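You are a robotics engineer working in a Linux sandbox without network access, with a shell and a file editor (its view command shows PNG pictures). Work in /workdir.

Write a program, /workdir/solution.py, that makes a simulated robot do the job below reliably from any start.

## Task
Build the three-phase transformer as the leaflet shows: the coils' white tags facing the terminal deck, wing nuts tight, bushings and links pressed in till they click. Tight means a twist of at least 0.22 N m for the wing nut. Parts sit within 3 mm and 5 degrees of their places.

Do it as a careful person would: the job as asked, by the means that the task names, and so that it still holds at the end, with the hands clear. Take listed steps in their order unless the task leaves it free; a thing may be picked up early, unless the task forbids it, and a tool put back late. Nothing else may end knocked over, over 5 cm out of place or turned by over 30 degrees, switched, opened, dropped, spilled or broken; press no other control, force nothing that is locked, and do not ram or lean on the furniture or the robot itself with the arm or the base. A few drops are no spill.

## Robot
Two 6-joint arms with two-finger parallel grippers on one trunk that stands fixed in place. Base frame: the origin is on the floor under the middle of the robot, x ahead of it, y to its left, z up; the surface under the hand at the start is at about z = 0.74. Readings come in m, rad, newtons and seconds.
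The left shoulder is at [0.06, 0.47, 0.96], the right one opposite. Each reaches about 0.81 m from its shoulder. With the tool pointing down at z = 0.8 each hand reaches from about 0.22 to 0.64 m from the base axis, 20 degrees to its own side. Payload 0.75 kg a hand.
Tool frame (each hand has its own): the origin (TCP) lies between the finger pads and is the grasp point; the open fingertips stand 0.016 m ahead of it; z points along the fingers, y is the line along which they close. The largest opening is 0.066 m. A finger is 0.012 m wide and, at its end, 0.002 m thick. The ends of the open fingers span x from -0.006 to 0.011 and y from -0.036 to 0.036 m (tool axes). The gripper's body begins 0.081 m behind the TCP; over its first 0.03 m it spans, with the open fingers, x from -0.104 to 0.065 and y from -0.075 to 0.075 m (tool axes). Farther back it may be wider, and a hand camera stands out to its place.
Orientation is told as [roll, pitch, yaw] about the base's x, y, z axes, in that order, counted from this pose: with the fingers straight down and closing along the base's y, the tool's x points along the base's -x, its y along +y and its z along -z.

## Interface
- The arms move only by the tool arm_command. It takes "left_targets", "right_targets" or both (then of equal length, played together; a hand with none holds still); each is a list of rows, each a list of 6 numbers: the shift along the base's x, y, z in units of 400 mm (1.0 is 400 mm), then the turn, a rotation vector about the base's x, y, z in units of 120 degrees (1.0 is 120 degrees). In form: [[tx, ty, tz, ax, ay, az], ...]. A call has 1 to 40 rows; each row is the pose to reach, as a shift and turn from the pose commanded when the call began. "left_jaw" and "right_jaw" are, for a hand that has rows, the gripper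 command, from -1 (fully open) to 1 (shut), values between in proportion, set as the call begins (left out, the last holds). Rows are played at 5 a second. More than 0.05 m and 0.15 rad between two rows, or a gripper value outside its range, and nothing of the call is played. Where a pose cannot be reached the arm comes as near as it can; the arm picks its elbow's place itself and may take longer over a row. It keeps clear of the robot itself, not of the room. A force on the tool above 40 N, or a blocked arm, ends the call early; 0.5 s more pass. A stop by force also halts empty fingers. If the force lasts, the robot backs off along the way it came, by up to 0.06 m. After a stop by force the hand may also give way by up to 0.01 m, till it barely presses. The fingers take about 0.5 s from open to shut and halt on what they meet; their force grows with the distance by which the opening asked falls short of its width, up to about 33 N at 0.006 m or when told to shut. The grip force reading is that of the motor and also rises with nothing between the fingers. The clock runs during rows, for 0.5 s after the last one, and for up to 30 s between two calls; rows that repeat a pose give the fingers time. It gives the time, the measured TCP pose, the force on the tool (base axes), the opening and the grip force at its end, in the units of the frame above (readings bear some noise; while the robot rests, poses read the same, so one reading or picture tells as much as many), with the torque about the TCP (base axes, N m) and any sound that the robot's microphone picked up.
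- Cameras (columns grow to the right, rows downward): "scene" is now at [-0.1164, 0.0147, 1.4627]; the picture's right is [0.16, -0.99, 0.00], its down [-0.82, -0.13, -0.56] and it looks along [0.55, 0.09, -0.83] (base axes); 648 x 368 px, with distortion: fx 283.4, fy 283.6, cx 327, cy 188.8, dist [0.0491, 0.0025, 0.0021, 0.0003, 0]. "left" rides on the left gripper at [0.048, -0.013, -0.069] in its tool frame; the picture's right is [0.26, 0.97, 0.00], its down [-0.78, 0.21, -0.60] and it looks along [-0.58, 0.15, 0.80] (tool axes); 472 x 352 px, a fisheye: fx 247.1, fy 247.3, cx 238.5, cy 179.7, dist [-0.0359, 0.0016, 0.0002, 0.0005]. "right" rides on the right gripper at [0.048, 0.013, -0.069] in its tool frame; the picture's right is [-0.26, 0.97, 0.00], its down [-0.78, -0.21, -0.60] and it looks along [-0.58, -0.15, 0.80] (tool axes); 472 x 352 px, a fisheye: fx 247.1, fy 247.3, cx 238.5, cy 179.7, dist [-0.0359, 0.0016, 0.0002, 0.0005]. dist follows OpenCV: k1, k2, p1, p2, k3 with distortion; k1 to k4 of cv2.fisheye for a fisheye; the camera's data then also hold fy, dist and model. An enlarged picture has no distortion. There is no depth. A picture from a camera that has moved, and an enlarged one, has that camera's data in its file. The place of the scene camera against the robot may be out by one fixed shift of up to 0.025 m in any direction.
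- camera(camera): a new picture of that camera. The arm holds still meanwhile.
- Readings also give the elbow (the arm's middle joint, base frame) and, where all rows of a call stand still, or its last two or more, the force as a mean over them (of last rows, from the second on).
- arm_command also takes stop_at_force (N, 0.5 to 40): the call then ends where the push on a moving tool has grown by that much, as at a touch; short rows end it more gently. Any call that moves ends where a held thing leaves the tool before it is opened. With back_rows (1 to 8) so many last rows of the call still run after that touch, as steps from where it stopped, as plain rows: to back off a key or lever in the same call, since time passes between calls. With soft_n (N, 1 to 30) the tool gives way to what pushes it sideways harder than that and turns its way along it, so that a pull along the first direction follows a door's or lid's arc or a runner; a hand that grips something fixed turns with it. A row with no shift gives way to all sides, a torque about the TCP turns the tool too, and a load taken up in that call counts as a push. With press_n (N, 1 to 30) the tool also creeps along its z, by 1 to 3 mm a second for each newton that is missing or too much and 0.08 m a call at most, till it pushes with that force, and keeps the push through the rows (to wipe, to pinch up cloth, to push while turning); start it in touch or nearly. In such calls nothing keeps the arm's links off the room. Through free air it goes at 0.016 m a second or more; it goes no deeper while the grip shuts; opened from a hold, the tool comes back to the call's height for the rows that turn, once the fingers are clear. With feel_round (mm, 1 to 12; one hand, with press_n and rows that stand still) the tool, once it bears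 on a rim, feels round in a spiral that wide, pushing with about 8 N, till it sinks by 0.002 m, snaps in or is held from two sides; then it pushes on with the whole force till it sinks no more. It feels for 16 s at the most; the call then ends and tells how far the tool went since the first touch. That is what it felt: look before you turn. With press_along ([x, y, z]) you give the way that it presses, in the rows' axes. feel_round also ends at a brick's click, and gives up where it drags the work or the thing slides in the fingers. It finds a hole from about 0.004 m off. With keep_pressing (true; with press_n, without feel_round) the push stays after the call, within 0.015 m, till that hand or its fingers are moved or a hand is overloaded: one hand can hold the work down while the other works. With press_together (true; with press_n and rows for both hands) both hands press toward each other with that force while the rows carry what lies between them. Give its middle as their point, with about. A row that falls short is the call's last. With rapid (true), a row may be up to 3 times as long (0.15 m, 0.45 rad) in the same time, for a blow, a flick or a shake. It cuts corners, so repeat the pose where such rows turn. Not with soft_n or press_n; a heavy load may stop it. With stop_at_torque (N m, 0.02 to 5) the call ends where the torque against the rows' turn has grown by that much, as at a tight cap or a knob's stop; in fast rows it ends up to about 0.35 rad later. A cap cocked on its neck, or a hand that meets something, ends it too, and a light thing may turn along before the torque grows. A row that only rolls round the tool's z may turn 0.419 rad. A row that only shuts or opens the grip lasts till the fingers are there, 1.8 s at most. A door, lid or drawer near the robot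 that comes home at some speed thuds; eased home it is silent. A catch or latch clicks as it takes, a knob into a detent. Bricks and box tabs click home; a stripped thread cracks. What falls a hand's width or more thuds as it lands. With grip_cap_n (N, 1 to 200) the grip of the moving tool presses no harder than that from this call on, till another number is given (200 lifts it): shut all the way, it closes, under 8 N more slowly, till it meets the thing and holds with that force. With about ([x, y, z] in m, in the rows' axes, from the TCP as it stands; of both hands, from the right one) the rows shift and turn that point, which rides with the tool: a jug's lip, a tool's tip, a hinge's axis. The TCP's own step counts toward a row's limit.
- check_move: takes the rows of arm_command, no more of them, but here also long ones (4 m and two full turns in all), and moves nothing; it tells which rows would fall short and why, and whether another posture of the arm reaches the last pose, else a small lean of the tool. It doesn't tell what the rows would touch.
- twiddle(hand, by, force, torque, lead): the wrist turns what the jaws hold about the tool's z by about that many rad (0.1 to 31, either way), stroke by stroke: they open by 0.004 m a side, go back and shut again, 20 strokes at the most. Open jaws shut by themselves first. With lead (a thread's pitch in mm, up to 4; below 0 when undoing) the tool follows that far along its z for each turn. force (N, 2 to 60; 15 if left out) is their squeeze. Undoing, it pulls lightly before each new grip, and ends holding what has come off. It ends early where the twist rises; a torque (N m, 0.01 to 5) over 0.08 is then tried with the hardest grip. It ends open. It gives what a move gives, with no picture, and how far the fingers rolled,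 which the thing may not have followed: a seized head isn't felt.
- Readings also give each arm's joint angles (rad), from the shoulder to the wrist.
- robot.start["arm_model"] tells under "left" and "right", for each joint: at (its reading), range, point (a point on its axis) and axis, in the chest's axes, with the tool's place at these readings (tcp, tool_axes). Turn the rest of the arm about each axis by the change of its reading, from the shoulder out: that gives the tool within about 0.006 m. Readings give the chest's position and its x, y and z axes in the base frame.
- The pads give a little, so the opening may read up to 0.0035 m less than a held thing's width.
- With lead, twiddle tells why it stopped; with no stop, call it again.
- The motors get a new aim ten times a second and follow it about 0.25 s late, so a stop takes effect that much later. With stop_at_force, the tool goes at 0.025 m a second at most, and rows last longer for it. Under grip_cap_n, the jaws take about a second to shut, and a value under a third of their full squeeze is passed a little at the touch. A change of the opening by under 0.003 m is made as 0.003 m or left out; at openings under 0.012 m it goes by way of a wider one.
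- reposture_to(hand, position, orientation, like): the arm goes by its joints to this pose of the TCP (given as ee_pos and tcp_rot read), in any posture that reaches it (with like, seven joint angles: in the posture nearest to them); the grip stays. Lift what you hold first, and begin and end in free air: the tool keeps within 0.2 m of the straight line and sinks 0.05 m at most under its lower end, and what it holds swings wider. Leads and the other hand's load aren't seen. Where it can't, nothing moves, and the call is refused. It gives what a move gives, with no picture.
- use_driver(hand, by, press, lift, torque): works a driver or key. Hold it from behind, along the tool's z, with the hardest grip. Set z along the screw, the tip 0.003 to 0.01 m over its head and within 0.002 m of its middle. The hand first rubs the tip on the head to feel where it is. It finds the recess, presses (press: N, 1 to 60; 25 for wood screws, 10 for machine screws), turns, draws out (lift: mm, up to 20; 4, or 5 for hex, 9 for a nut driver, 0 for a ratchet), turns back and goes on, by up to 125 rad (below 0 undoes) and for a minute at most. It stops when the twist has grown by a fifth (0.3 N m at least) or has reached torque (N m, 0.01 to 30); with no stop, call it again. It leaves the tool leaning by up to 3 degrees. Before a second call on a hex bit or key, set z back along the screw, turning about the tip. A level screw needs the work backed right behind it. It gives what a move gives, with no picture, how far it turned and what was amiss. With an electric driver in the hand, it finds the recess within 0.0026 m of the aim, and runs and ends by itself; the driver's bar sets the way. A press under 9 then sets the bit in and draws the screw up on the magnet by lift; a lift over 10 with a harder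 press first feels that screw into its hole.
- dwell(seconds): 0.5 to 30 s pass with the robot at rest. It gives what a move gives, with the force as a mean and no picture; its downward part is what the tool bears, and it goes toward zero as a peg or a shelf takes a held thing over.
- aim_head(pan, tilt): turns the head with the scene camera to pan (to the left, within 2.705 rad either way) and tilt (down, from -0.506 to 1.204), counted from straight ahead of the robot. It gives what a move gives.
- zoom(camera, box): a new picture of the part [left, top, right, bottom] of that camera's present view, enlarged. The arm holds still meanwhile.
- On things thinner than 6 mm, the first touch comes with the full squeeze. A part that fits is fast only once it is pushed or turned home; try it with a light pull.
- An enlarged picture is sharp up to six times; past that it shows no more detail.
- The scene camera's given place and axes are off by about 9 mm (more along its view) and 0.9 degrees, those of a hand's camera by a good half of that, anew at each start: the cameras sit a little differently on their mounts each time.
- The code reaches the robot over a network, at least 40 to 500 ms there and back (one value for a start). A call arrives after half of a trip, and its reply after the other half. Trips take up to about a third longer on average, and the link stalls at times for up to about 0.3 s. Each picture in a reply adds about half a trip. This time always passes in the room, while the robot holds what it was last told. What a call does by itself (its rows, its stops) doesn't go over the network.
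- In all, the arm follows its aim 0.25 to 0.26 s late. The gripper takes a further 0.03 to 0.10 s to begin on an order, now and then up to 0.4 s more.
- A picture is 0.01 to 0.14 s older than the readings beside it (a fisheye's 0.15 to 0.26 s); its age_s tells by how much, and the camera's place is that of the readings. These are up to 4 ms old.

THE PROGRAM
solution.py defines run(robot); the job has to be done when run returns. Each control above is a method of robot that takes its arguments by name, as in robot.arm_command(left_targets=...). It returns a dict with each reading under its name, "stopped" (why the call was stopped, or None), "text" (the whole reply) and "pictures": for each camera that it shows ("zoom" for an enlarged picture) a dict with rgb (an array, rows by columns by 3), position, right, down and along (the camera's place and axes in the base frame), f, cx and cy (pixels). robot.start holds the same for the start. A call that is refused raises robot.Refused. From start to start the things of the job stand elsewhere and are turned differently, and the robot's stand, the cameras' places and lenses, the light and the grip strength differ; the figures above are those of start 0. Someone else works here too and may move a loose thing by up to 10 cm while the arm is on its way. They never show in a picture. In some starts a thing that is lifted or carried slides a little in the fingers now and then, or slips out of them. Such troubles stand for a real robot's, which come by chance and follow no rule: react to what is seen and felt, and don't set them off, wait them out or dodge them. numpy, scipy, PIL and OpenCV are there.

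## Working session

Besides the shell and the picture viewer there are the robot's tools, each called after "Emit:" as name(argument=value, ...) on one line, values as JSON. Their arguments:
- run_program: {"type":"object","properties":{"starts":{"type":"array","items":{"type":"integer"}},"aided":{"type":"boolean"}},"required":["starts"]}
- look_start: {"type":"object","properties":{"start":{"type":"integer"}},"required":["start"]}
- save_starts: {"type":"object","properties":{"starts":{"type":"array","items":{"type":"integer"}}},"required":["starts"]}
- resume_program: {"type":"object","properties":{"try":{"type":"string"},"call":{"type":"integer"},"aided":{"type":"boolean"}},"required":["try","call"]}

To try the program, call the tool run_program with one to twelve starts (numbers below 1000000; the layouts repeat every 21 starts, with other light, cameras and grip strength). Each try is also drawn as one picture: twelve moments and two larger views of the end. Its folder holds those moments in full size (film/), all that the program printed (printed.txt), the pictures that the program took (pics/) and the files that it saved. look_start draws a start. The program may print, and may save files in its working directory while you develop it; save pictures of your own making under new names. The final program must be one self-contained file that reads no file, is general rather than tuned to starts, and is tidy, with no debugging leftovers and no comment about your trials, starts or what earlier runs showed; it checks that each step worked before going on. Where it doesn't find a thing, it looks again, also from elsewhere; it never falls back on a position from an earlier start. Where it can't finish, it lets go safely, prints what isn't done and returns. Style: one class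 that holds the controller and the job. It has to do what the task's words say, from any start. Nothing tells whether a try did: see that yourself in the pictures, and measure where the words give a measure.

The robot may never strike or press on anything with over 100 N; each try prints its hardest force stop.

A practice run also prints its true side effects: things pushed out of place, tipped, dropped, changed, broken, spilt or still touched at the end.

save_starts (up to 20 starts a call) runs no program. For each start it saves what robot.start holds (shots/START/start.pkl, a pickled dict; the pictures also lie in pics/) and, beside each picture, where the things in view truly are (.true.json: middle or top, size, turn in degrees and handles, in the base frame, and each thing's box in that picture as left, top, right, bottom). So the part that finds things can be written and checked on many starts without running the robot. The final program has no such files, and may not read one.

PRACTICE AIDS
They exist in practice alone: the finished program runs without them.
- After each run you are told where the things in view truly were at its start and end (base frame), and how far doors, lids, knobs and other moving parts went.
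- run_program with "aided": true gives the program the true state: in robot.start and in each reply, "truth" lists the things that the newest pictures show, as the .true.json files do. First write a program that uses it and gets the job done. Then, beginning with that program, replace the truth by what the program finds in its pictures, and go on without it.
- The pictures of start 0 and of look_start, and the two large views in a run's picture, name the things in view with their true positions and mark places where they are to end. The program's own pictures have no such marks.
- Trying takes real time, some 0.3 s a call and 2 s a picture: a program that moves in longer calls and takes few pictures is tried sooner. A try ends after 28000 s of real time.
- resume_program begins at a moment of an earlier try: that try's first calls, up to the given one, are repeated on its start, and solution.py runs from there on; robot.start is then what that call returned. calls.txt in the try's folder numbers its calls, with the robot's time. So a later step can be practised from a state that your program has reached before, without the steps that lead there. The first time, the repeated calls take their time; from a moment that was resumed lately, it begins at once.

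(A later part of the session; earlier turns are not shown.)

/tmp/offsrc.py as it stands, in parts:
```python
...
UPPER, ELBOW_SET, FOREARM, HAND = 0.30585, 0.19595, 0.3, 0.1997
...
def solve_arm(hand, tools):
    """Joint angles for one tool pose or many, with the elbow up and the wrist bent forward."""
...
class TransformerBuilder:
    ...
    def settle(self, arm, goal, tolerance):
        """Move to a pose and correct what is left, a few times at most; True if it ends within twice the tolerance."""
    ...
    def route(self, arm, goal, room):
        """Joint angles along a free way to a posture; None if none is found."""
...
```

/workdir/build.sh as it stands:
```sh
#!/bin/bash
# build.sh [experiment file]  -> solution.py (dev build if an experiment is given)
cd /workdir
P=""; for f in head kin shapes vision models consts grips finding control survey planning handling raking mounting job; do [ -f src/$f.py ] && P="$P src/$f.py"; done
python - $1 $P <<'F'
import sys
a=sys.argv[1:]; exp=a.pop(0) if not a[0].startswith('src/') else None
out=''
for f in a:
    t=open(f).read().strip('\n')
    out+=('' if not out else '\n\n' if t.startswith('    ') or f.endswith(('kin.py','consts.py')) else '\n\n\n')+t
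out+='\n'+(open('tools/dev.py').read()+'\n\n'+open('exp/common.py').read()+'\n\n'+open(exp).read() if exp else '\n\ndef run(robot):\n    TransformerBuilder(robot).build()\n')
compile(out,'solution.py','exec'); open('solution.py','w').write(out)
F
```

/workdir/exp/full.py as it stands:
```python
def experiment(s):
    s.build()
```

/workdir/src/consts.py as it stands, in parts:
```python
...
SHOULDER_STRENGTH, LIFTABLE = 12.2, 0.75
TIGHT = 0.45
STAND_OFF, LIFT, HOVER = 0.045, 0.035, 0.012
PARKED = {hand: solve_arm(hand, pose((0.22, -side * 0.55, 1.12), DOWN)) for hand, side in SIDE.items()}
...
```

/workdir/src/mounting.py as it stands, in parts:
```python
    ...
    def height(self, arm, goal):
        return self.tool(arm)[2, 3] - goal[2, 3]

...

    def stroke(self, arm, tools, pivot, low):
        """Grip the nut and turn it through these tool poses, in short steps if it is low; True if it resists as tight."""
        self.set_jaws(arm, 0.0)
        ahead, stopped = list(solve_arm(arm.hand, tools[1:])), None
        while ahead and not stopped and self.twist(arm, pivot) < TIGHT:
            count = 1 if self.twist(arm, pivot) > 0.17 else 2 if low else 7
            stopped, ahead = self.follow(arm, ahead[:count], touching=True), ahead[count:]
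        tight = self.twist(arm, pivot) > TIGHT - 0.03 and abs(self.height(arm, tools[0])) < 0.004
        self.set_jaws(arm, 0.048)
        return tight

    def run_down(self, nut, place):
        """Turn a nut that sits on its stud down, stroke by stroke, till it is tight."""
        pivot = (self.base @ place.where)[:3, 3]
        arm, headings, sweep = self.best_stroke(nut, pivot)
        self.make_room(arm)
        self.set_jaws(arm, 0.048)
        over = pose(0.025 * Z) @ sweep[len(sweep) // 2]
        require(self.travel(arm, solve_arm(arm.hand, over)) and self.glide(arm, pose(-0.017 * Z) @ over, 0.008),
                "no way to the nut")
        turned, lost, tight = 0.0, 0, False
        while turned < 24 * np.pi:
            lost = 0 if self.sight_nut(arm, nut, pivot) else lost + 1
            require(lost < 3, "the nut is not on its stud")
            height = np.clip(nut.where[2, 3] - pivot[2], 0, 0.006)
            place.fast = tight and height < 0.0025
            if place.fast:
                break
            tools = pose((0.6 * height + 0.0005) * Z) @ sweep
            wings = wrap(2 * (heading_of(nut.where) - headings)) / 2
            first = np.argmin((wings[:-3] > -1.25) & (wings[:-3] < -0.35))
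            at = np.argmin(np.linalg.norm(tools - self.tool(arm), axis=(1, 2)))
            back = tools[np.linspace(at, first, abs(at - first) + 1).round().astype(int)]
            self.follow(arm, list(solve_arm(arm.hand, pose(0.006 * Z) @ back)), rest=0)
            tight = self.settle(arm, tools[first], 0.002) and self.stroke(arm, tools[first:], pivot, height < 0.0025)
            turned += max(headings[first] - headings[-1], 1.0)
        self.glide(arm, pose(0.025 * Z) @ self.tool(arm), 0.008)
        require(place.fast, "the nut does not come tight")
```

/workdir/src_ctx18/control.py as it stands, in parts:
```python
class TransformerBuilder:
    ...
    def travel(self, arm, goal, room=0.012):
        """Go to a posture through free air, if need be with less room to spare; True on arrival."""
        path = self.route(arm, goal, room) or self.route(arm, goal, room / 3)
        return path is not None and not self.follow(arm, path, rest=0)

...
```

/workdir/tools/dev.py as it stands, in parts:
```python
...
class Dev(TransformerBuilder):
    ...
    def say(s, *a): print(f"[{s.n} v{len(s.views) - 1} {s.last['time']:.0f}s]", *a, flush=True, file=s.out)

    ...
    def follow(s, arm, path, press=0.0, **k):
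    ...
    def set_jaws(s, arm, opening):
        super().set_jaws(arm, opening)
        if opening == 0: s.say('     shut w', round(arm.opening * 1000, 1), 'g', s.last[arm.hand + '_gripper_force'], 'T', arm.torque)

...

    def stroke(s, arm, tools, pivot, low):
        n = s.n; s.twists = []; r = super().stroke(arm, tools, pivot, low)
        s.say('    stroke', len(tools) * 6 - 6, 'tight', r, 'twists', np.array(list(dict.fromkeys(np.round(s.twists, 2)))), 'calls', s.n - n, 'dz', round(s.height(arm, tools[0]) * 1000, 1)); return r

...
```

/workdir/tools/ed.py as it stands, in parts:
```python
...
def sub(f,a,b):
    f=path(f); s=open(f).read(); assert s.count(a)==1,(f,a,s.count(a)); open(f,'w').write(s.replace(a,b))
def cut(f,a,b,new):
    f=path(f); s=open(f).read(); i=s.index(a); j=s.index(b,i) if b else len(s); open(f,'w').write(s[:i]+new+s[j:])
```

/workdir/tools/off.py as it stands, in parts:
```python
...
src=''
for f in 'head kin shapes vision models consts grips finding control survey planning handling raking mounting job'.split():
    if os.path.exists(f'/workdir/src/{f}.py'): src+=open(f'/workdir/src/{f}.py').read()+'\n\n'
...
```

```bash
cd /workdir/tools && cat > e_.py <<'E'
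from ed import *
cut('mounting','    def stroke(self','    def run_down','''    def stroke(self, arm, tools, pivot, low, wanted):
        """Grip the nut and turn it through these tool poses till it resists with the wanted twist or the fingers slip.

        The steps are short once the nut is low. Returns the twist at the end and the greatest one.
        """
        self.set_jaws(arm, 0.0)
        ahead, stopped, twist, peak = list(solve_arm(arm.hand, tools[1:])), None, self.twist(arm, pivot), 0.0
        while ahead and not stopped and twist < wanted and (peak < 0.3 or twist > peak - 0.15):
            count = 1 if twist > 0.17 else 2 if low else 7
            stopped, ahead = self.follow(arm, ahead[:count], touching=True), ahead[count:]
            twist = self.twist(arm, pivot)
            peak = max(peak, twist)
        level = abs(self.height(arm, tools[0])) < 0.004
        self.set_jaws(arm, 0.048)
        return twist * level, peak

''')
sub('mounting','turned, lost, tight = 0.0, 0, False','turned, lost, twist, wanted = 0.0, 0, 0.0, TIGHT')
sub('mounting','place.fast = tight and height < 0.0025','place.fast = twist > wanted - 0.03 and height < 0.0025')
sub('mounting','''            tight = self.settle(arm, tools[first], 0.002) and self.stroke(arm, tools[first:], pivot, height < 0.0025)
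''','''            placed = self.settle(arm, tools[first], 0.002)
            twist, peak = self.stroke(arm, tools[first:], pivot, height < 0.0025, wanted) if placed else (0.0, 0.0)
            if peak > 0.33 and twist < wanted - 0.03:
                wanted = max(wanted - 0.035, TIGHT_ENOUGH)
''')
sub('consts','TIGHT = 0.45\n','TIGHT, TIGHT_ENOUGH = 0.45, 0.38  # As read; the joints\' friction accounts for about 0.1 N m of it.\n')
sub('control','''        path = self.route(arm, goal, room) or self.route(arm, goal, room / 3)
''','''        if goal[2] < ELBOW_SET + 0.13:
            return False
        path = self.route(arm, goal, room) or self.route(arm, goal, room / 3)
''')
sub('tools/dev.py','''    def stroke(s, arm, tools, pivot, low):
        n = s.n; s.twists = []; r = super().stroke(arm, tools, pivot, low)
        s.say('    stroke', len(tools) * 6 - 6, 'tight', r,''','''    def stroke(s, arm, tools, pivot, low, wanted):
        n = s.n; s.twists = []; r = super().stroke(arm, tools, pivot, low, wanted)
        s.say('    stroke', len(tools) * 6 - 6, 'tight', r[0] > wanted - 0.03,''')
E
python3 e_.py; cat ../src/raking.py; cat > tr.sh <<'E'
#!/bin/bash
# tr.sh RUN: troubles per start
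cd /workdir/runs; for d in $1_start*; do echo -n "$d: "; grep -a "TROUBLE" $d/say.txt | sed -E 's/^\[([0-9]+) v[0-9]+ [0-9]+s\] TROUBLE /\1 /; s/the part //; s/ of the fingers| in the fingers| it was thought to be//' | awk '{k=$0; sub(/^[0-9]+ /,"",k); if(!(k in c)){o[++n]=k; f[k]=$1}; c[k]++} END{for(i=1;i<=n;i++) printf "%s@%s%s; ", o[i], f[o[i]], (c[o[i]]>1?"x"c[o[i]]:"")}' | cut -c1-520; grep -a "CRASH" -A8 $d/say.txt; tail -1 $d/say.txt; done | grep -v '^$'
E
chmod +x tr.sh
```

```text
    # ------------------------------------------------------------ raking parts out from behind the base

    def behind_base(self, part):
        x, y, _ = apply(inverse(self.base), middle_of(part))
        return 0.03 < x < 0.14 and abs(y) < 0.13

    def rake_room(self, arm, hold, tool, things):
        """How clear of these things the hand stays, with a bushing held at this pose for a rake that may graze them."""
        load = np.vstack([apply(hold, skin_of("bushing", 0.004)) + 0.005 * tool[2, :3], GULLET])
        cost = awkwardness(arm.hand, tool)
        if np.isinf(cost):
            return -np.inf
        return min(self.room(arm, solve_arm(arm.hand, tool), 0.024, things, 0.01, load)) - 0.001 * cost

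    def wriggle(self, arm, hold, tool, rate, enough, swing, stray=0.0):
        """Turn the tool a little about the rake's tip, and shift it, as long as that is rated better but not enough."""
        q, best = solve_arm(arm.hand, tool), rate(tool)
        for change in self.random.normal(0, [stray, stray, 0] + 3 * [swing], (30, 6)) * self.random.uniform(0.4, 1.8, (30, 1)):
            moved = nudged(best[1], change, apply(best[1] @ hold, RAKE_TIP))
            if best[0] < enough and np.abs(solve_arm(arm.hand, moved) - q).max() < 7 * swing:
                best = max(best, rate(moved), key=lambda rated: rated[0])
        return best

    def rake_step(self, arm, hold, tool, things, enough):
        """The room and the pose of the tool, turned about the rake's tip if it has not room enough."""
        return self.wriggle(arm, hold, tool, lambda moved: (self.rake_room(arm, hold, moved, things), moved), enough, 0.033)

    def rake_exit(self, arm, hold, tool, things):
        """Tool poses that raise the rake from here into free air; None if there is no such way."""
        tools = [tool]
        while len(tools) < 24:
            room, tool = self.rake_step(arm, hold, pose(0.007 * Z) @ tools[-1], things, 0.008 if len(tools) > 4 else 0.002)
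            tools.append(tool)
            if room < SNUG or room > 0.007 and len(tools) > 5:
                break
        return np.array(tools) if room > 0.002 else None

    @staticmethod
    def rake_setter(part, ahead, hold):
        """A function that lowers tool poses till the rake hooks the part well, or lies on it or on the table.

        It also tells how far the rake would have to rise from there to pass over the part as it moves ahead.
        """
        frame = inverse(pose((*middle_of(part)[:2], TABLE), np.column_stack([ahead, np.cross(Z, ahead), Z])))

        def cells(points):
            return tuple(np.clip(np.moveaxis(points, -1, 0)[:2] / MM + 100, 0, 199).astype(int))

        relief, surface = np.zeros((200, 200)), apply(frame @ part.where, skin_of(part.kind, 0.001))
        np.maximum.at(relief, cells(surface), surface[:, 2])
        floor = cv2.dilate(relief, np.ones((5, 5)))
        ridge = cv2.erode(np.maximum.accumulate(relief[::-1])[::-1], np.ones((1, 7)))

        def lowered(tools):
            rakes = frame @ tools @ hold
            points = skin_of("bushing", 0.003) @ np.swapaxes(rakes[..., :3, :3], -1, -2) + rakes[..., None, :3, 3]
            depth = (ridge[cells(points)] - points[..., 2]).max(-1)
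            drop = np.minimum((points[..., 2] - floor[cells(points)]).min(-1), 0.014 - depth)
            return pose(np.multiply.outer(-drop, Z)) @ tools, depth + drop

        return lowered

    def rake_offers(self, arm, hold, part, ahead, things):
        """Some tool poses from which the rake takes the part along, each with its merit: room and depth of the hook.

        The rake's tip goes into a bore that is open at the top, else anywhere round the part.
        """
        lowered = self.rake_setter(part, ahead, hold)
        spread = 0.0 if open_topped(part) else SHAPES[part.kind].reach + 0.008

        def rate(tool):
            tool, depth = lowered(tool)
            if depth < HOOK:
                return -np.inf, tool
            return min(self.rake_room(arm, hold, tool, things), 0.003) - 0.4 * (0.014 - depth), tool

        yaw, tilt, roll = self.random.uniform((-np.pi, 0, -np.pi), (np.pi, 1.2, np.pi), (90000, 3)).T
        tips = middle_of(part) + self.random.uniform(-spread, spread, (len(yaw), 3)) * [1, 1, 0]
        tools = pose(tips, aimed(yaw, tilt) @ spin(2, roll)) @ pose(-RAKE_TIP) @ inverse(hold)
        tools, depths = lowered(tools[np.isfinite(awkwardness(arm.hand, tools, 0.1))][:4000])
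        offers = [rate(tool) for tool in tools[(depths > HOOK) & np.isfinite(awkwardness(arm.hand, tools))][:1200]]
        for swing, count in ((0.14, 24), (0.12, 18), (0.08, 14), (0.05, 12), (0.025, 10)):
            unlike = []
            for _, tool in sorted(offers, key=lambda offer: -offer[0]):
                if len(unlike) < count and all(np.abs(tool - other).max() > 0.1 + swing for other in unlike):
                    unlike.append(tool)
            offers = [self.wriggle(arm, hold, tool, rate, 0.0025, swing, swing * spread) for tool in unlike]
        return [offer for offer in offers if offer[0] > SNUG - 0.002]

    def plan_rake(self, part, things, hands):
        """The best stroke that moves the part along behind the base, by any of these arms with these holds; or None."""
        moves, middle = [], middle_of(part)
        for (arm, hold), side in product(hands, (1, -1)):
            if side == SIDE[arm.hand] and side * middle[1] < -0.005:
                continue
            ahead = side * self.base[:3, 1]
            length = np.clip(0.17 + (self.base[:3, 3] - middle) @ ahead, 0.02, 0.16)
            shifts = pose(np.arange(0, length, 0.006)[:, None] * ahead)
            free = self.table_room(part, shifts @ part.where, things[len(self.fixtures) + 1:]) > 0.002
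            rooms = [things + [(SHAPES[part.kind], shift @ part.where)] for shift in shifts]
            for merit, take in self.rake_offers(arm, hold, part, ahead, rooms[0]):
                path, least = [take], self.rake_room(arm, hold, take, rooms[0])
                while len(path) < len(shifts) and free[len(path)]:
                    room, tool = self.rake_step(arm, hold, shifts[1] @ path[-1], rooms[len(path)], min(least, 0.001))
                    if room < SNUG:
                        break
                    least, path = min(least, room), path + [tool]
                stroke = shifts[len(path) - 1, :3, 3]
                gain = abs(middle[1] + stroke[1]) - abs(middle[1])
                cost = 5.5 - 15 * gain - 300 * min(least, merit, 0.002) + 0.3 * (hold[0, 2] < 0)
                if gain > 0.017 and all(cost < move.cost for move in moves):
                    entry, leaving = (self.rake_exit(arm, hold, path[i], rooms[i]) for i in (0, len(path) - 1))
                    if entry is not None and leaving is not None:
                        moves.append(SimpleNamespace(cost=cost, part=part, arm=arm, take=take, grip=None, width=0.024,
                                                     release=None, way="rake", hold=hold, stroke=stroke,
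                                                     entry=entry[::-1], path=np.array(path), leaving=leaving))
        return moves[-1] if moves else None

    def fetch_rake(self, arm, hold):
        """Take a bushing into this hand so that it sits as the hold says; returns the move that would put it back."""
        others = np.abs(grips_of("bushing").tools @ hold - pose()).max((1, 2)) > 1e-6
        for _ in range(6):
            self.level_parts()
            stop = self.station("bushing", pose((0.4, -0.25 * SIDE[arm.hand], 0.95), spin(0, np.pi)),
                                release=SimpleNamespace(cost=0.0))
            stop.costs += 20 * others
            stop.costs[[other is not arm for other in self.arms]] = np.inf
            stop.least = stop.costs.min(1)
            move = min(filter(None, (self.plan(part, [stop]) for part in self.loose("bushing"))),
                       key=lambda move: move.cost, default=None)
            require(move, "there is no bushing to rake with")
            self.make_room(move.arm)
            if move.release is None:
                self.carry_out(move)
            elif self.pick(move):
                move.end, move.put = move.part.where, move.part.where @ inverse(arm.grip)
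                return move
        raise RuntimeError("no bushing could be taken to rake with")

    def rake(self, move):
        """Bring the rake down into the part or beyond it, draw it along and raise it again."""
        arm, part = move.arm, move.part
        top = apply(part.where, SHAPES[part.kind].corners)[:, 2].max()
        above = max(sum(apply(tool @ move.hold, skin_of("bushing"))[:, 2].min() > top + 0.002 for tool in move.entry), 1)
        require(self.travel(arm, solve_arm(arm.hand, move.entry[0]), 0.008), "no way to the part")
        self.follow(arm, list(solve_arm(arm.hand, move.entry[:above])))
        if self.height(arm, move.entry[above - 1]) > 0.005:
            return self.hoist(arm, 0.03)
        found = self.sight_part(arm, part, 0.008)
        change = (middle_of(found) - middle_of(part)) * [1, 1, 0]
        shift = pose(change * (found.score > 0.5 and found.support > 25 and np.linalg.norm(change) < 0.008))
        self.settle(arm, shift @ move.entry[above - 1], 0.0012)
        shift[2, 3] = -0.0025 * (top < TABLE + 0.03)
        for leg in [*move.entry[above:, None], *np.split(move.path, np.arange(1, len(move.path), 3))]:
            stopped = self.follow(arm, list(solve_arm(arm.hand, shift @ leg)))
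            if stopped or arm.force[2] > 9 or np.linalg.norm((self.tool(arm) - shift @ leg[-1])[:3, 3]) > 0.016:
                return self.hoist(arm, 0.045)
        self.follow(arm, list(solve_arm(arm.hand, shift @ move.leaving)))

    def rake_out(self, move):
        """Draw a part out from behind the base with a bushing for a rake, which is put back once it has slipped."""
        arm, kind, place = move.arm, move.part.kind, middle_of(move.part)
        part, back, stroke, misses = move.part, self.fetch_rake(arm, move.hold), np.zeros(3), -1
        hold = arm.grip
        for _ in range(10):
            self.forget(part)
            for _ in range(2):
                if self.missing(kind):
                    self.look_down(arm, place + stroke / 2, (0.07, 0.08 + abs(stroke[1]) / 2, 0.03))
            if self.missing(kind):
                self.survey()
            require(not self.missing(kind), "the part is not where it was thought to be")
            self.level_parts()
            part = min(self.loose(kind), key=lambda other: np.linalg.norm(middle_of(other) - place))
            misses += (middle_of(part) - place) @ unit(stroke) < 0.012
            firm = self.sight_load(arm) and arm.grip[:3, 2] @ hold[:3, 2] > np.cos(0.2) and misses < 4
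            move = firm and self.behind_base(part) and self.plan_rake(part, self.things(part), 2 * [(arm, arm.grip)])
            if not move:
                break
            self.rake(move)
            place, stroke = middle_of(part), move.stroke
        self.set_down(back)
```

```bash
cd /workdir && ./build.sh exp/full.py && python3 -m py_compile solution.py && wc solution.py
```

```text
  2749  18695 152670 solution.py
```

```bash
cd /workdir && cat src/mounting.py
```

```text
    # ------------------------------------------------------------ putting parts on the base

    def sight_seat(self, arm, place):
        """The base's pose as the hand's camera sees it round this seat."""
        middle = apply(self.base @ place.where, (0, 0, place.mouth / 2 - 0.015))
        view = self.hand_view(arm, middle + 0.38 * np.linalg.norm(middle - (self.tool(arm) @ arm.lens)[:3, 3]) * CUBE)
        found = refine([view], BASE, self.base, self.base, belief(1.5, 0.5), self.blockers(BASE), (12, 9, 6, 4, 3, 3))
        return found.where if found.score > 0.4 and found.support > 25 else self.base

    def height(self, arm, goal):
        return self.tool(arm)[2, 3] - goal[2, 3]

    def clicked(self, heard):
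        """Whether, after so many sounds, something has snapped home and not popped out again."""
        since = "".join(self.sounds[heard:]).split("pop")[-1]
        return "snap" in since or "click" in since

    def press(self, arm, goal, forces, floor=-1.0):
        """Bear down over the goal with these forces in turn; True once the part snaps or sinks below the floor."""
        aim, heard = goal.copy(), len(self.sounds)
        for force in forces:
            aim[:2, 3] += np.clip(0.5 * (goal - self.tool(arm))[:2, 3], -0.0006, 0.0006)
            aim[2, 3] = self.tool(arm)[2, 3]
            stopped = self.follow(arm, [solve_arm(arm.hand, aim)], press=force, touching=True, rest=2)
            home = self.height(arm, goal) < floor or self.clicked(heard)
            if home or stopped:
                break
        for share in (0.5, 0.01):
            self.follow(arm, [self.joints(arm)], press=share * force, touching=True, rest=0)
        return home or self.height(arm, goal) < floor or self.clicked(heard)

    def thread(self, move, place, depth, tried=0):
        """Get the held part that deep into the mouth of its seat; returns the tool's pose with the part fully home."""
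        arm, way = move.arm, move.release.where
        put = pose(-move.release.gap * Z) @ move.put
        goal = self.tool_for(arm, self.base @ way, put, place.copies)
        if self.height(arm, goal) < place.mouth and np.linalg.norm((goal - self.tool(arm))[:2, 3]) < 0.012:
            return goal
        heavy = self.overtaxed(arm, solve_arm(arm.hand, pose(place.rise * Z) @ goal), 0.3)
        inward = unit((SHOULDER[arm.hand] - goal[:3, 3]) * [1, 1, 0]) * heavy
        hover = pose((place.rise + HOVER) * Z + 0.007 * inward) @ goal
        require(self.travel(arm, solve_arm(arm.hand, hover)), "no way to the seat")
        if heavy or place.rise > place.mouth:
            require(self.sight_load(arm), "the part does not sit right in the fingers")
            goal = self.tool_for(arm, self.base @ way, put, place.copies)
        for attempt in range(tried, tried + 14):
            self.glide(arm, pose((place.mouth + 0.007) * Z + 0.002 * inward) @ goal, 0.006)
            require(self.sight_load(arm), "the part does not sit right in the fingers")
            goal = self.tool_for(arm, self.sight_seat(arm, place) @ way, put, place.copies)
            sight = -unit(goal[:3, :3] @ arm.lens[:3, 3])
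            spot = spin(2, 2.4 * (attempt - 1)) @ X * 0.0014 * np.sqrt(attempt) * (1, 0.4 + 0.5 * sight[2] ** 2, 0)
            aside = pose(spin(2, np.arctan2(sight[1], sight[0])) @ spot)
            for _ in range(3):
                require(self.glide(arm, pose((place.mouth + 0.003) * Z) @ aside @ goal, 0.005), "the seat is out of reach")
                if np.linalg.norm((aside @ goal - self.tool(arm))[:2, 3]) < 0.0009:
                    break
            self.glide(arm, pose((place.mouth - depth - 0.002) * Z) @ aside @ goal, 0.003, touching=True)
            floor = place.mouth - depth
            if self.height(arm, goal) < floor or self.press(arm, aside @ goal, (3, 6), floor):
                return goal
        raise RuntimeError("the part does not go in")

    def wiggle(self, arm, goal):
        """Swing a yoke that has caught only one stud about that stud till it finds the other; returns the new goal."""
        self.follow(arm, [self.joints(arm)], touching=True)
        self.sight_load(arm)
        height, angles = self.height(arm, goal), (0.0, 0.03, -0.03, 0.06, -0.06, 0.09, -0.09)
        pivot = min(apply(self.tool(arm) @ arm.grip, np.outer((-PITCH, PITCH), X) * MM), key=lambda hole: hole[2])
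        for first, last in zip(angles, angles[1:]):
            tools = [nudged(goal, np.r_[height * Z, angle * Z], pivot) for angle in np.linspace(first, last, 9)]
            stopped = self.follow(arm, list(solve_arm(arm.hand, np.array(tools))), press=4, touching=True)
            if stopped or self.height(arm, goal) < height - 0.004:
                return pose(-self.height(arm, goal) * Z) @ self.tool(arm)
        return goal

    def slip_on(self, move, place):
        """Lower a ring, a coil or the yoke onto the limbs as far as the hand can go, and let it go."""
        arm, gap = move.arm, move.release.gap
        goal = self.thread(move, place, min(0.005, place.mouth - gap - 0.002))
        short, floor = pose((gap + 0.001) * Z), min(gap + 0.005, place.mouth - 0.003)
        self.glide(arm, short @ goal, 0.005, touching=True)
        if place.kind == "yoke" and self.height(arm, goal) > floor + 0.005:
            goal = self.wiggle(arm, goal)
            self.glide(arm, short @ goal, 0.005, touching=True)
        require(self.height(arm, goal) < floor or self.press(arm, goal, (3, 6), floor)
                or self.height(arm, goal) < place.mouth - 0.01, "the part does not slide down")
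        self.let_go(arm)

    def press_in(self, move, place):
        """Press a bushing or a link home till it clicks, and let it go; a link that does not click is drawn out again."""
        arm, heard = move.arm, len(self.sounds)
        for tried, most in enumerate((25, 28, 31) if place.kind == "link" else (28,)):
            if tried:
                self.hoist(arm, place.rise + HOVER)
            goal = self.thread(move, place, 0.003, tried)
            if not self.clicked(heard):
                self.press(arm, goal, np.arange(4, most + 1, 3))
            place.fast = self.clicked(heard)
            if place.fast:
                break
        require(place.fast or place.kind == "bushing", "the part does not click")
        self.let_go(arm)

    # ------------------------------------------------------------ wing nuts

    def swing(self, arm, tool, pivot, angle, strained=1.2):
        """Tool poses that turn this one about the upright through the pivot by the angle, or as far as the arm can."""
        tools, things = [tool], self.things()
        while (len(tools) - 1) * 0.07 < abs(angle):
            ahead = nudged(tools[-1], np.r_[0, 0, 0, 0, 0, np.sign(angle) * 0.07], pivot)
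            step = np.abs(solve_arm(arm.hand, ahead) - solve_arm(arm.hand, tools[-1])).max()
            if (awkwardness(arm.hand, np.array([ahead, pose(0.025 * Z) @ ahead])).max() > strained or step > 0.4
                    or self.room(arm, solve_arm(arm.hand, ahead), 0.046, things, 0.002)[0] < 0):
                break
            tools.append(ahead)
        return tools

    def start_nut(self, move, place):
        """Set a wing nut on its stud and turn it till a light pull no longer lifts it off."""
        arm, home = move.arm, self.base @ place.where
        upright = self.tool_for(arm, pose(0.005 * Z) @ home, move.put, place.copies)
        move.put = self.swing(arm, upright, home[:3, 3], 0.7, 0.7)[-1]
        for tried in range(8):
            goal = self.thread(move, place, 0.002, tried)
            tools = self.swing(arm, pose((self.height(arm, goal) - 0.002) * Z) @ goal, home[:3, 3], -1.6)
            self.follow(arm, list(solve_arm(arm.hand, np.array(tools))), touching=True)
            turned = self.tool(arm)
            self.glide(arm, pose(0.014 * Z) @ turned, 0.004, touching=True)
            if self.height(arm, turned) < 0.005:
                return self.let_go(arm)
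        raise RuntimeError("the thread does not catch")

    def best_stroke(self, nut, pivot):
        """The arm, headings and tool poses of the longest clockwise stroke of the fingers round a nut."""
        things, offers = self.things(nut), []
        for arm, tilt, rise, flip in product(self.arms, np.radians(np.arange(30, 60, 5)), (0, 0.4), (0, np.pi)):
            radial = np.arctan2(*(pivot - SHOULDER[arm.hand])[1::-1])
            turns = np.radians(np.arange(78, -79, -6))
            tools = (pose(pivot + 0.015 * Z, aimed(radial + turns, np.minimum(tilt + rise * np.abs(turns), 1.25))
                          @ spin(2, flip)) @ pose((-0.0025, 0, -0.004)))
            q = solve_arm(arm.hand, tools)
            costs = awkwardness(arm.hand, tools, 0.06)
            good = np.isfinite(costs) & (q[:, 2] - ELBOW_SET > 0.38)
            for i in np.nonzero(good)[0]:
                good[i] = self.room(arm, q[i], 0.048, things, 0.002)[0] > 0
            joined = good[1:] & good[:-1] & (np.abs(np.diff(q, axis=0)).max(1) < 0.6)
            run = max(np.split(np.arange(len(turns)), np.nonzero(~joined)[0] + 1), key=len)
            if len(run) > 3:
                offers.append((min(len(run), 22) - 3 * costs[run].mean() - 8 * rise - 2 * tilt - flip, arm,
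                               radial + turns[run], tools[run]))
        require(offers, "the nut is out of reach")
        return max(offers, key=lambda offer: offer[0])[1:]

    def sight_nut(self, arm, nut, pivot):
        """Find the turn and the height of a nut on the stud through the pivot; True if the hand's camera shows it."""
        view, others = self.hand_view(arm, middle_of(nut) + 0.022 * CUBE), self.blockers(nut)
        starts = [pose((*place[:2], nut.where[2, 3]), spin(2, yaw))
                  for place, yaw in product((pivot, nut.where[:3, 3]), np.arange(8) * np.pi / 8)]
        found = max((fit_part([view], "nut", start, start, belief((1, 1, 2), (1, 1, 20)), others, (24, 16, 10, 6, 4, 3))
                     for start in starts), key=lambda fit: fit.score)
        if found.score > 0.4:
            nut.where = found.where
        return found.score > 0.4

    def twist(self, arm, pivot):
        """The twist with which the hand turns what it grips clockwise about the upright through the pivot."""
        return (arm.torque + np.cross(self.tool(arm)[:3, 3] - pivot, arm.force))[2]

    def stroke(self, arm, tools, pivot, low, wanted):
        """Grip the nut and turn it through these tool poses till it resists with the wanted twist or the fingers slip.

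        The steps are short once the nut is low. Returns the twist at the end and the greatest one.
        """
        self.set_jaws(arm, 0.0)
        ahead, stopped, twist, peak = list(solve_arm(arm.hand, tools[1:])), None, self.twist(arm, pivot), 0.0
        while ahead and not stopped and twist < wanted and (peak < 0.3 or twist > peak - 0.15):
            count = 1 if twist > 0.17 else 2 if low else 7
            stopped, ahead = self.follow(arm, ahead[:count], touching=True), ahead[count:]
            twist = self.twist(arm, pivot)
            peak = max(peak, twist)
        level = abs(self.height(arm, tools[0])) < 0.004
        self.set_jaws(arm, 0.048)
        return twist * level, peak

    def run_down(self, nut, place):
        """Turn a nut that sits on its stud down, stroke by stroke, till it is tight."""
        pivot = (self.base @ place.where)[:3, 3]
        arm, headings, sweep = self.best_stroke(nut, pivot)
        self.make_room(arm)
        self.set_jaws(arm, 0.048)
        over = pose(0.025 * Z) @ sweep[len(sweep) // 2]
        require(self.travel(arm, solve_arm(arm.hand, over)) and self.glide(arm, pose(-0.017 * Z) @ over, 0.008),
                "no way to the nut")
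        turned, lost, twist, wanted = 0.0, 0, 0.0, TIGHT
        while turned < 24 * np.pi:
            lost = 0 if self.sight_nut(arm, nut, pivot) else lost + 1
            require(lost < 3, "the nut is not on its stud")
            height = np.clip(nut.where[2, 3] - pivot[2], 0, 0.006)
            place.fast = twist > wanted - 0.03 and height < 0.0025
            if place.fast:
                break
            tools = pose((0.6 * height + 0.0005) * Z) @ sweep
            wings = wrap(2 * (heading_of(nut.where) - headings)) / 2
            first = np.argmin((wings[:-3] > -1.25) & (wings[:-3] < -0.35))
            at = np.argmin(np.linalg.norm(tools - self.tool(arm), axis=(1, 2)))
            back = tools[np.linspace(at, first, abs(at - first) + 1).round().astype(int)]
            self.follow(arm, list(solve_arm(arm.hand, pose(0.006 * Z) @ back)), rest=0)
            placed = self.settle(arm, tools[first], 0.002)
            twist, peak = self.stroke(arm, tools[first:], pivot, height < 0.0025, wanted) if placed else (0.0, 0.0)
            if peak > 0.33 and twist < wanted - 0.03:
                wanted = max(wanted - 0.035, TIGHT_ENOUGH)
            turned += max(headings[first] - headings[-1], 1.0)
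        self.glide(arm, pose(0.025 * Z) @ self.tool(arm), 0.008)
        require(place.fast, "the nut does not come tight")
```

```bash
cd /workdir && cat src/job.py && python3 -m pyflakes solution.py 2>&1 | head
```

```text
    # ------------------------------------------------------------ the job

    def inspect(self, place, part=None):
        """Look at a seat from the head and note the part that is on it; True if that part is well in its place."""
        kind, body, home = place.kind, SHAPES[place.kind], self.base @ place.where
        for arm in self.arms:
            self.park(arm)
        view = self.scene_view(apply(home, body.middle) + (body.reach + 0.02) * CUBE + place.rise / 2 * Z)
        others, prior = self.blockers(part), belief((0.8, 0.8, 4), (3, 3, 15))
        starts = [pose(height * Z, spin(2, yaw)) for height in np.arange(0, place.rise + 0.003, 0.005)
                  for yaw in (np.arange(6) * np.pi / 6 if kind == "nut" else [0])]
        starts += [nudged(pose(0.015 * Z), np.r_[0, 0, 0, 0, 0.115 * end, yaw], end * PITCH * MM * X)
                   for end, yaw in product((-1, 1), np.linspace(-0.08, 0.08, 5)) if kind == "yoke"]
        fits = [fit_part([view], kind, home @ start, home @ start, prior, others, (8, 6, 4, 3, 3)) for start in starts]
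        found = max(fits, key=lambda fit: fit.score - 0.05 * ((fit.where - home)[2, 3] > 0.003))
        self.forget(part)
        if found.score < 0.45:
            return False
        error = offset(found.where, home, apply(home, body.middle))
        well = (np.linalg.norm(error[:3] * [1, 1, 0.6]) < 0.0025 and (kind == "nut" or found.where[2, 2] > np.cos(0.07))
                and (len(place.copies) > 2 or abs(error[5]) < np.radians(3.8)) and (kind not in COILS or found.tag > 0.3))
        self.parts.append(SimpleNamespace(kind=kind, where=found.where, perch=place,
                                          seat=place if well and place.fast else None))
        return well and place.fast

    def carry_out(self, move, place=None):
        """Make a planned move, with the other arm out of the way; True if it ends on the seat."""
        arm, part = move.arm, move.part
        self.make_room(arm)
        if move.stroke is not None:
            (self.rake_out if move.way == "rake" else self.slide_along)(move)
            return False
        if not self.pick(move):
            return False
        if move.release is None:
            self.set_down(move)
            return False
        try:
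            {"nut": self.start_nut, "bushing": self.press_in, "link": self.press_in}.get(place.kind, self.slip_on)(move, place)
        finally:
            error = self.tool(arm) @ arm.grip - self.base @ place.where
            if arm.held and np.linalg.norm(error[:2, 3]) < 0.02 and error[2, 3] < place.rise + 0.003:
                part.where, part.perch = self.tool(arm) @ arm.grip, place
                self.hoist(arm, self.lift_for(part))
                part.perch = None
        part.perch = place
        if place.kind == "nut":
            self.run_down(part, place)
        return True

    def free_hands(self):
        """Put down what the hands hold, or leave it on the seat where it sticks, and draw them back."""
        for arm in self.arms:
            if arm.held:
                arm.held.where = self.tool(arm) @ arm.grip
            if arm.held and self.threaded(arm.held):
                self.follow(arm, [self.joints(arm)], touching=True)
                self.let_go(arm)
            for attempt in (self.put_away, self.put_away, self.lower):
                with suppress(*self.troubles):
                    if arm.held:
                        attempt(arm)
            if not self.parked(arm) and self.base is not None:
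                self.open_from(arm, self.tool(arm), arm.opening, None)
                self.back_off(arm)

    def recover(self, place):
        """After a step has failed: empty the hands, and look again where everything is."""
        self.free_hands()
        if place and (self.perched(place) or self.missing(place.kind)):
            self.inspect(place, *self.perched(place))
        self.survey()
        self.search(LOOSE_KINDS)

    def fill(self, place):
        """Bring a part to this seat and make it fast there, trying again in other ways if need be."""
        for _ in range(30):
            if any(part.seat is place for part in self.parts):
                return
            move = None
            try:
                if not self.loose(place.kind):
                    self.survey()
                    self.search([place.kind])
                if place.kind == "nut" and any(map(self.threaded, self.perched(place))):
                    self.run_down(*self.perched(place), place)
                else:
                    move = self.next_move(place)
                    for part in () if move else self.loose(place.kind):
                        self.forget(part)
                    require(move, "no part is within reach")
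                    if not self.carry_out(move, place):
                        continue
                require(self.inspect(place, *self.perched(place)), "the part does not sit right")
            except self.troubles as trouble:
                print(f"{place.kind}: {trouble}")
                if move and move.grip is not None:
                    self.doubts[move.part.kind][move.grip] += 1.0
                self.recover(place)
        require(any(part.seat is place for part in self.parts), f"a {place.kind} could not be fitted")

    def review(self, kinds):
        """Look again at the fitted parts of these kinds, and put right any that was disturbed."""
        for part in [part for part in self.parts if part.seat and part.kind in kinds]:
            if not self.inspect(part.seat, part):
                self.fill(part.seat)

    def clear_base(self):
        """Move the parts to roomier places that would be hard to take once the build has grown."""
        for _ in range(25):
            self.level_parts()
            hemmed = [part for part in self.loose() if part.kind != "rest" and self.hemmed_in(part)]
            hemmed += 3 * [part for part in hemmed if self.behind_base(part)]
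            move = next(filter(None, map(self.plan_shift, hemmed)), None)
            if move is None:
                return
            try:
                self.carry_out(move)
            except self.troubles as trouble:
                print(f"{move.part.kind}: {trouble}")
                self.recover(None)

    def build(self):
        try:
            require(self.calibrate(), "the base was not found")
            self.survey()
            self.search(LOOSE_KINDS)
            self.clear_base()
            for place in self.seats:
                if place.kind == "yoke":
                    self.review(COILS)
                self.fill(place)
            self.review(COILS + ("bushing", "link"))
        except self.troubles as trouble:
            print(f"Stopped: {trouble}")
            self.free_hands()
        for arm in self.arms:
            self.park(arm)
        left = [place.kind for place in self.open_seats()]
        print(f"Not done: {', '.join(left)}" if left else "The transformer is built.")
python3.13: No module named pyflakes
```

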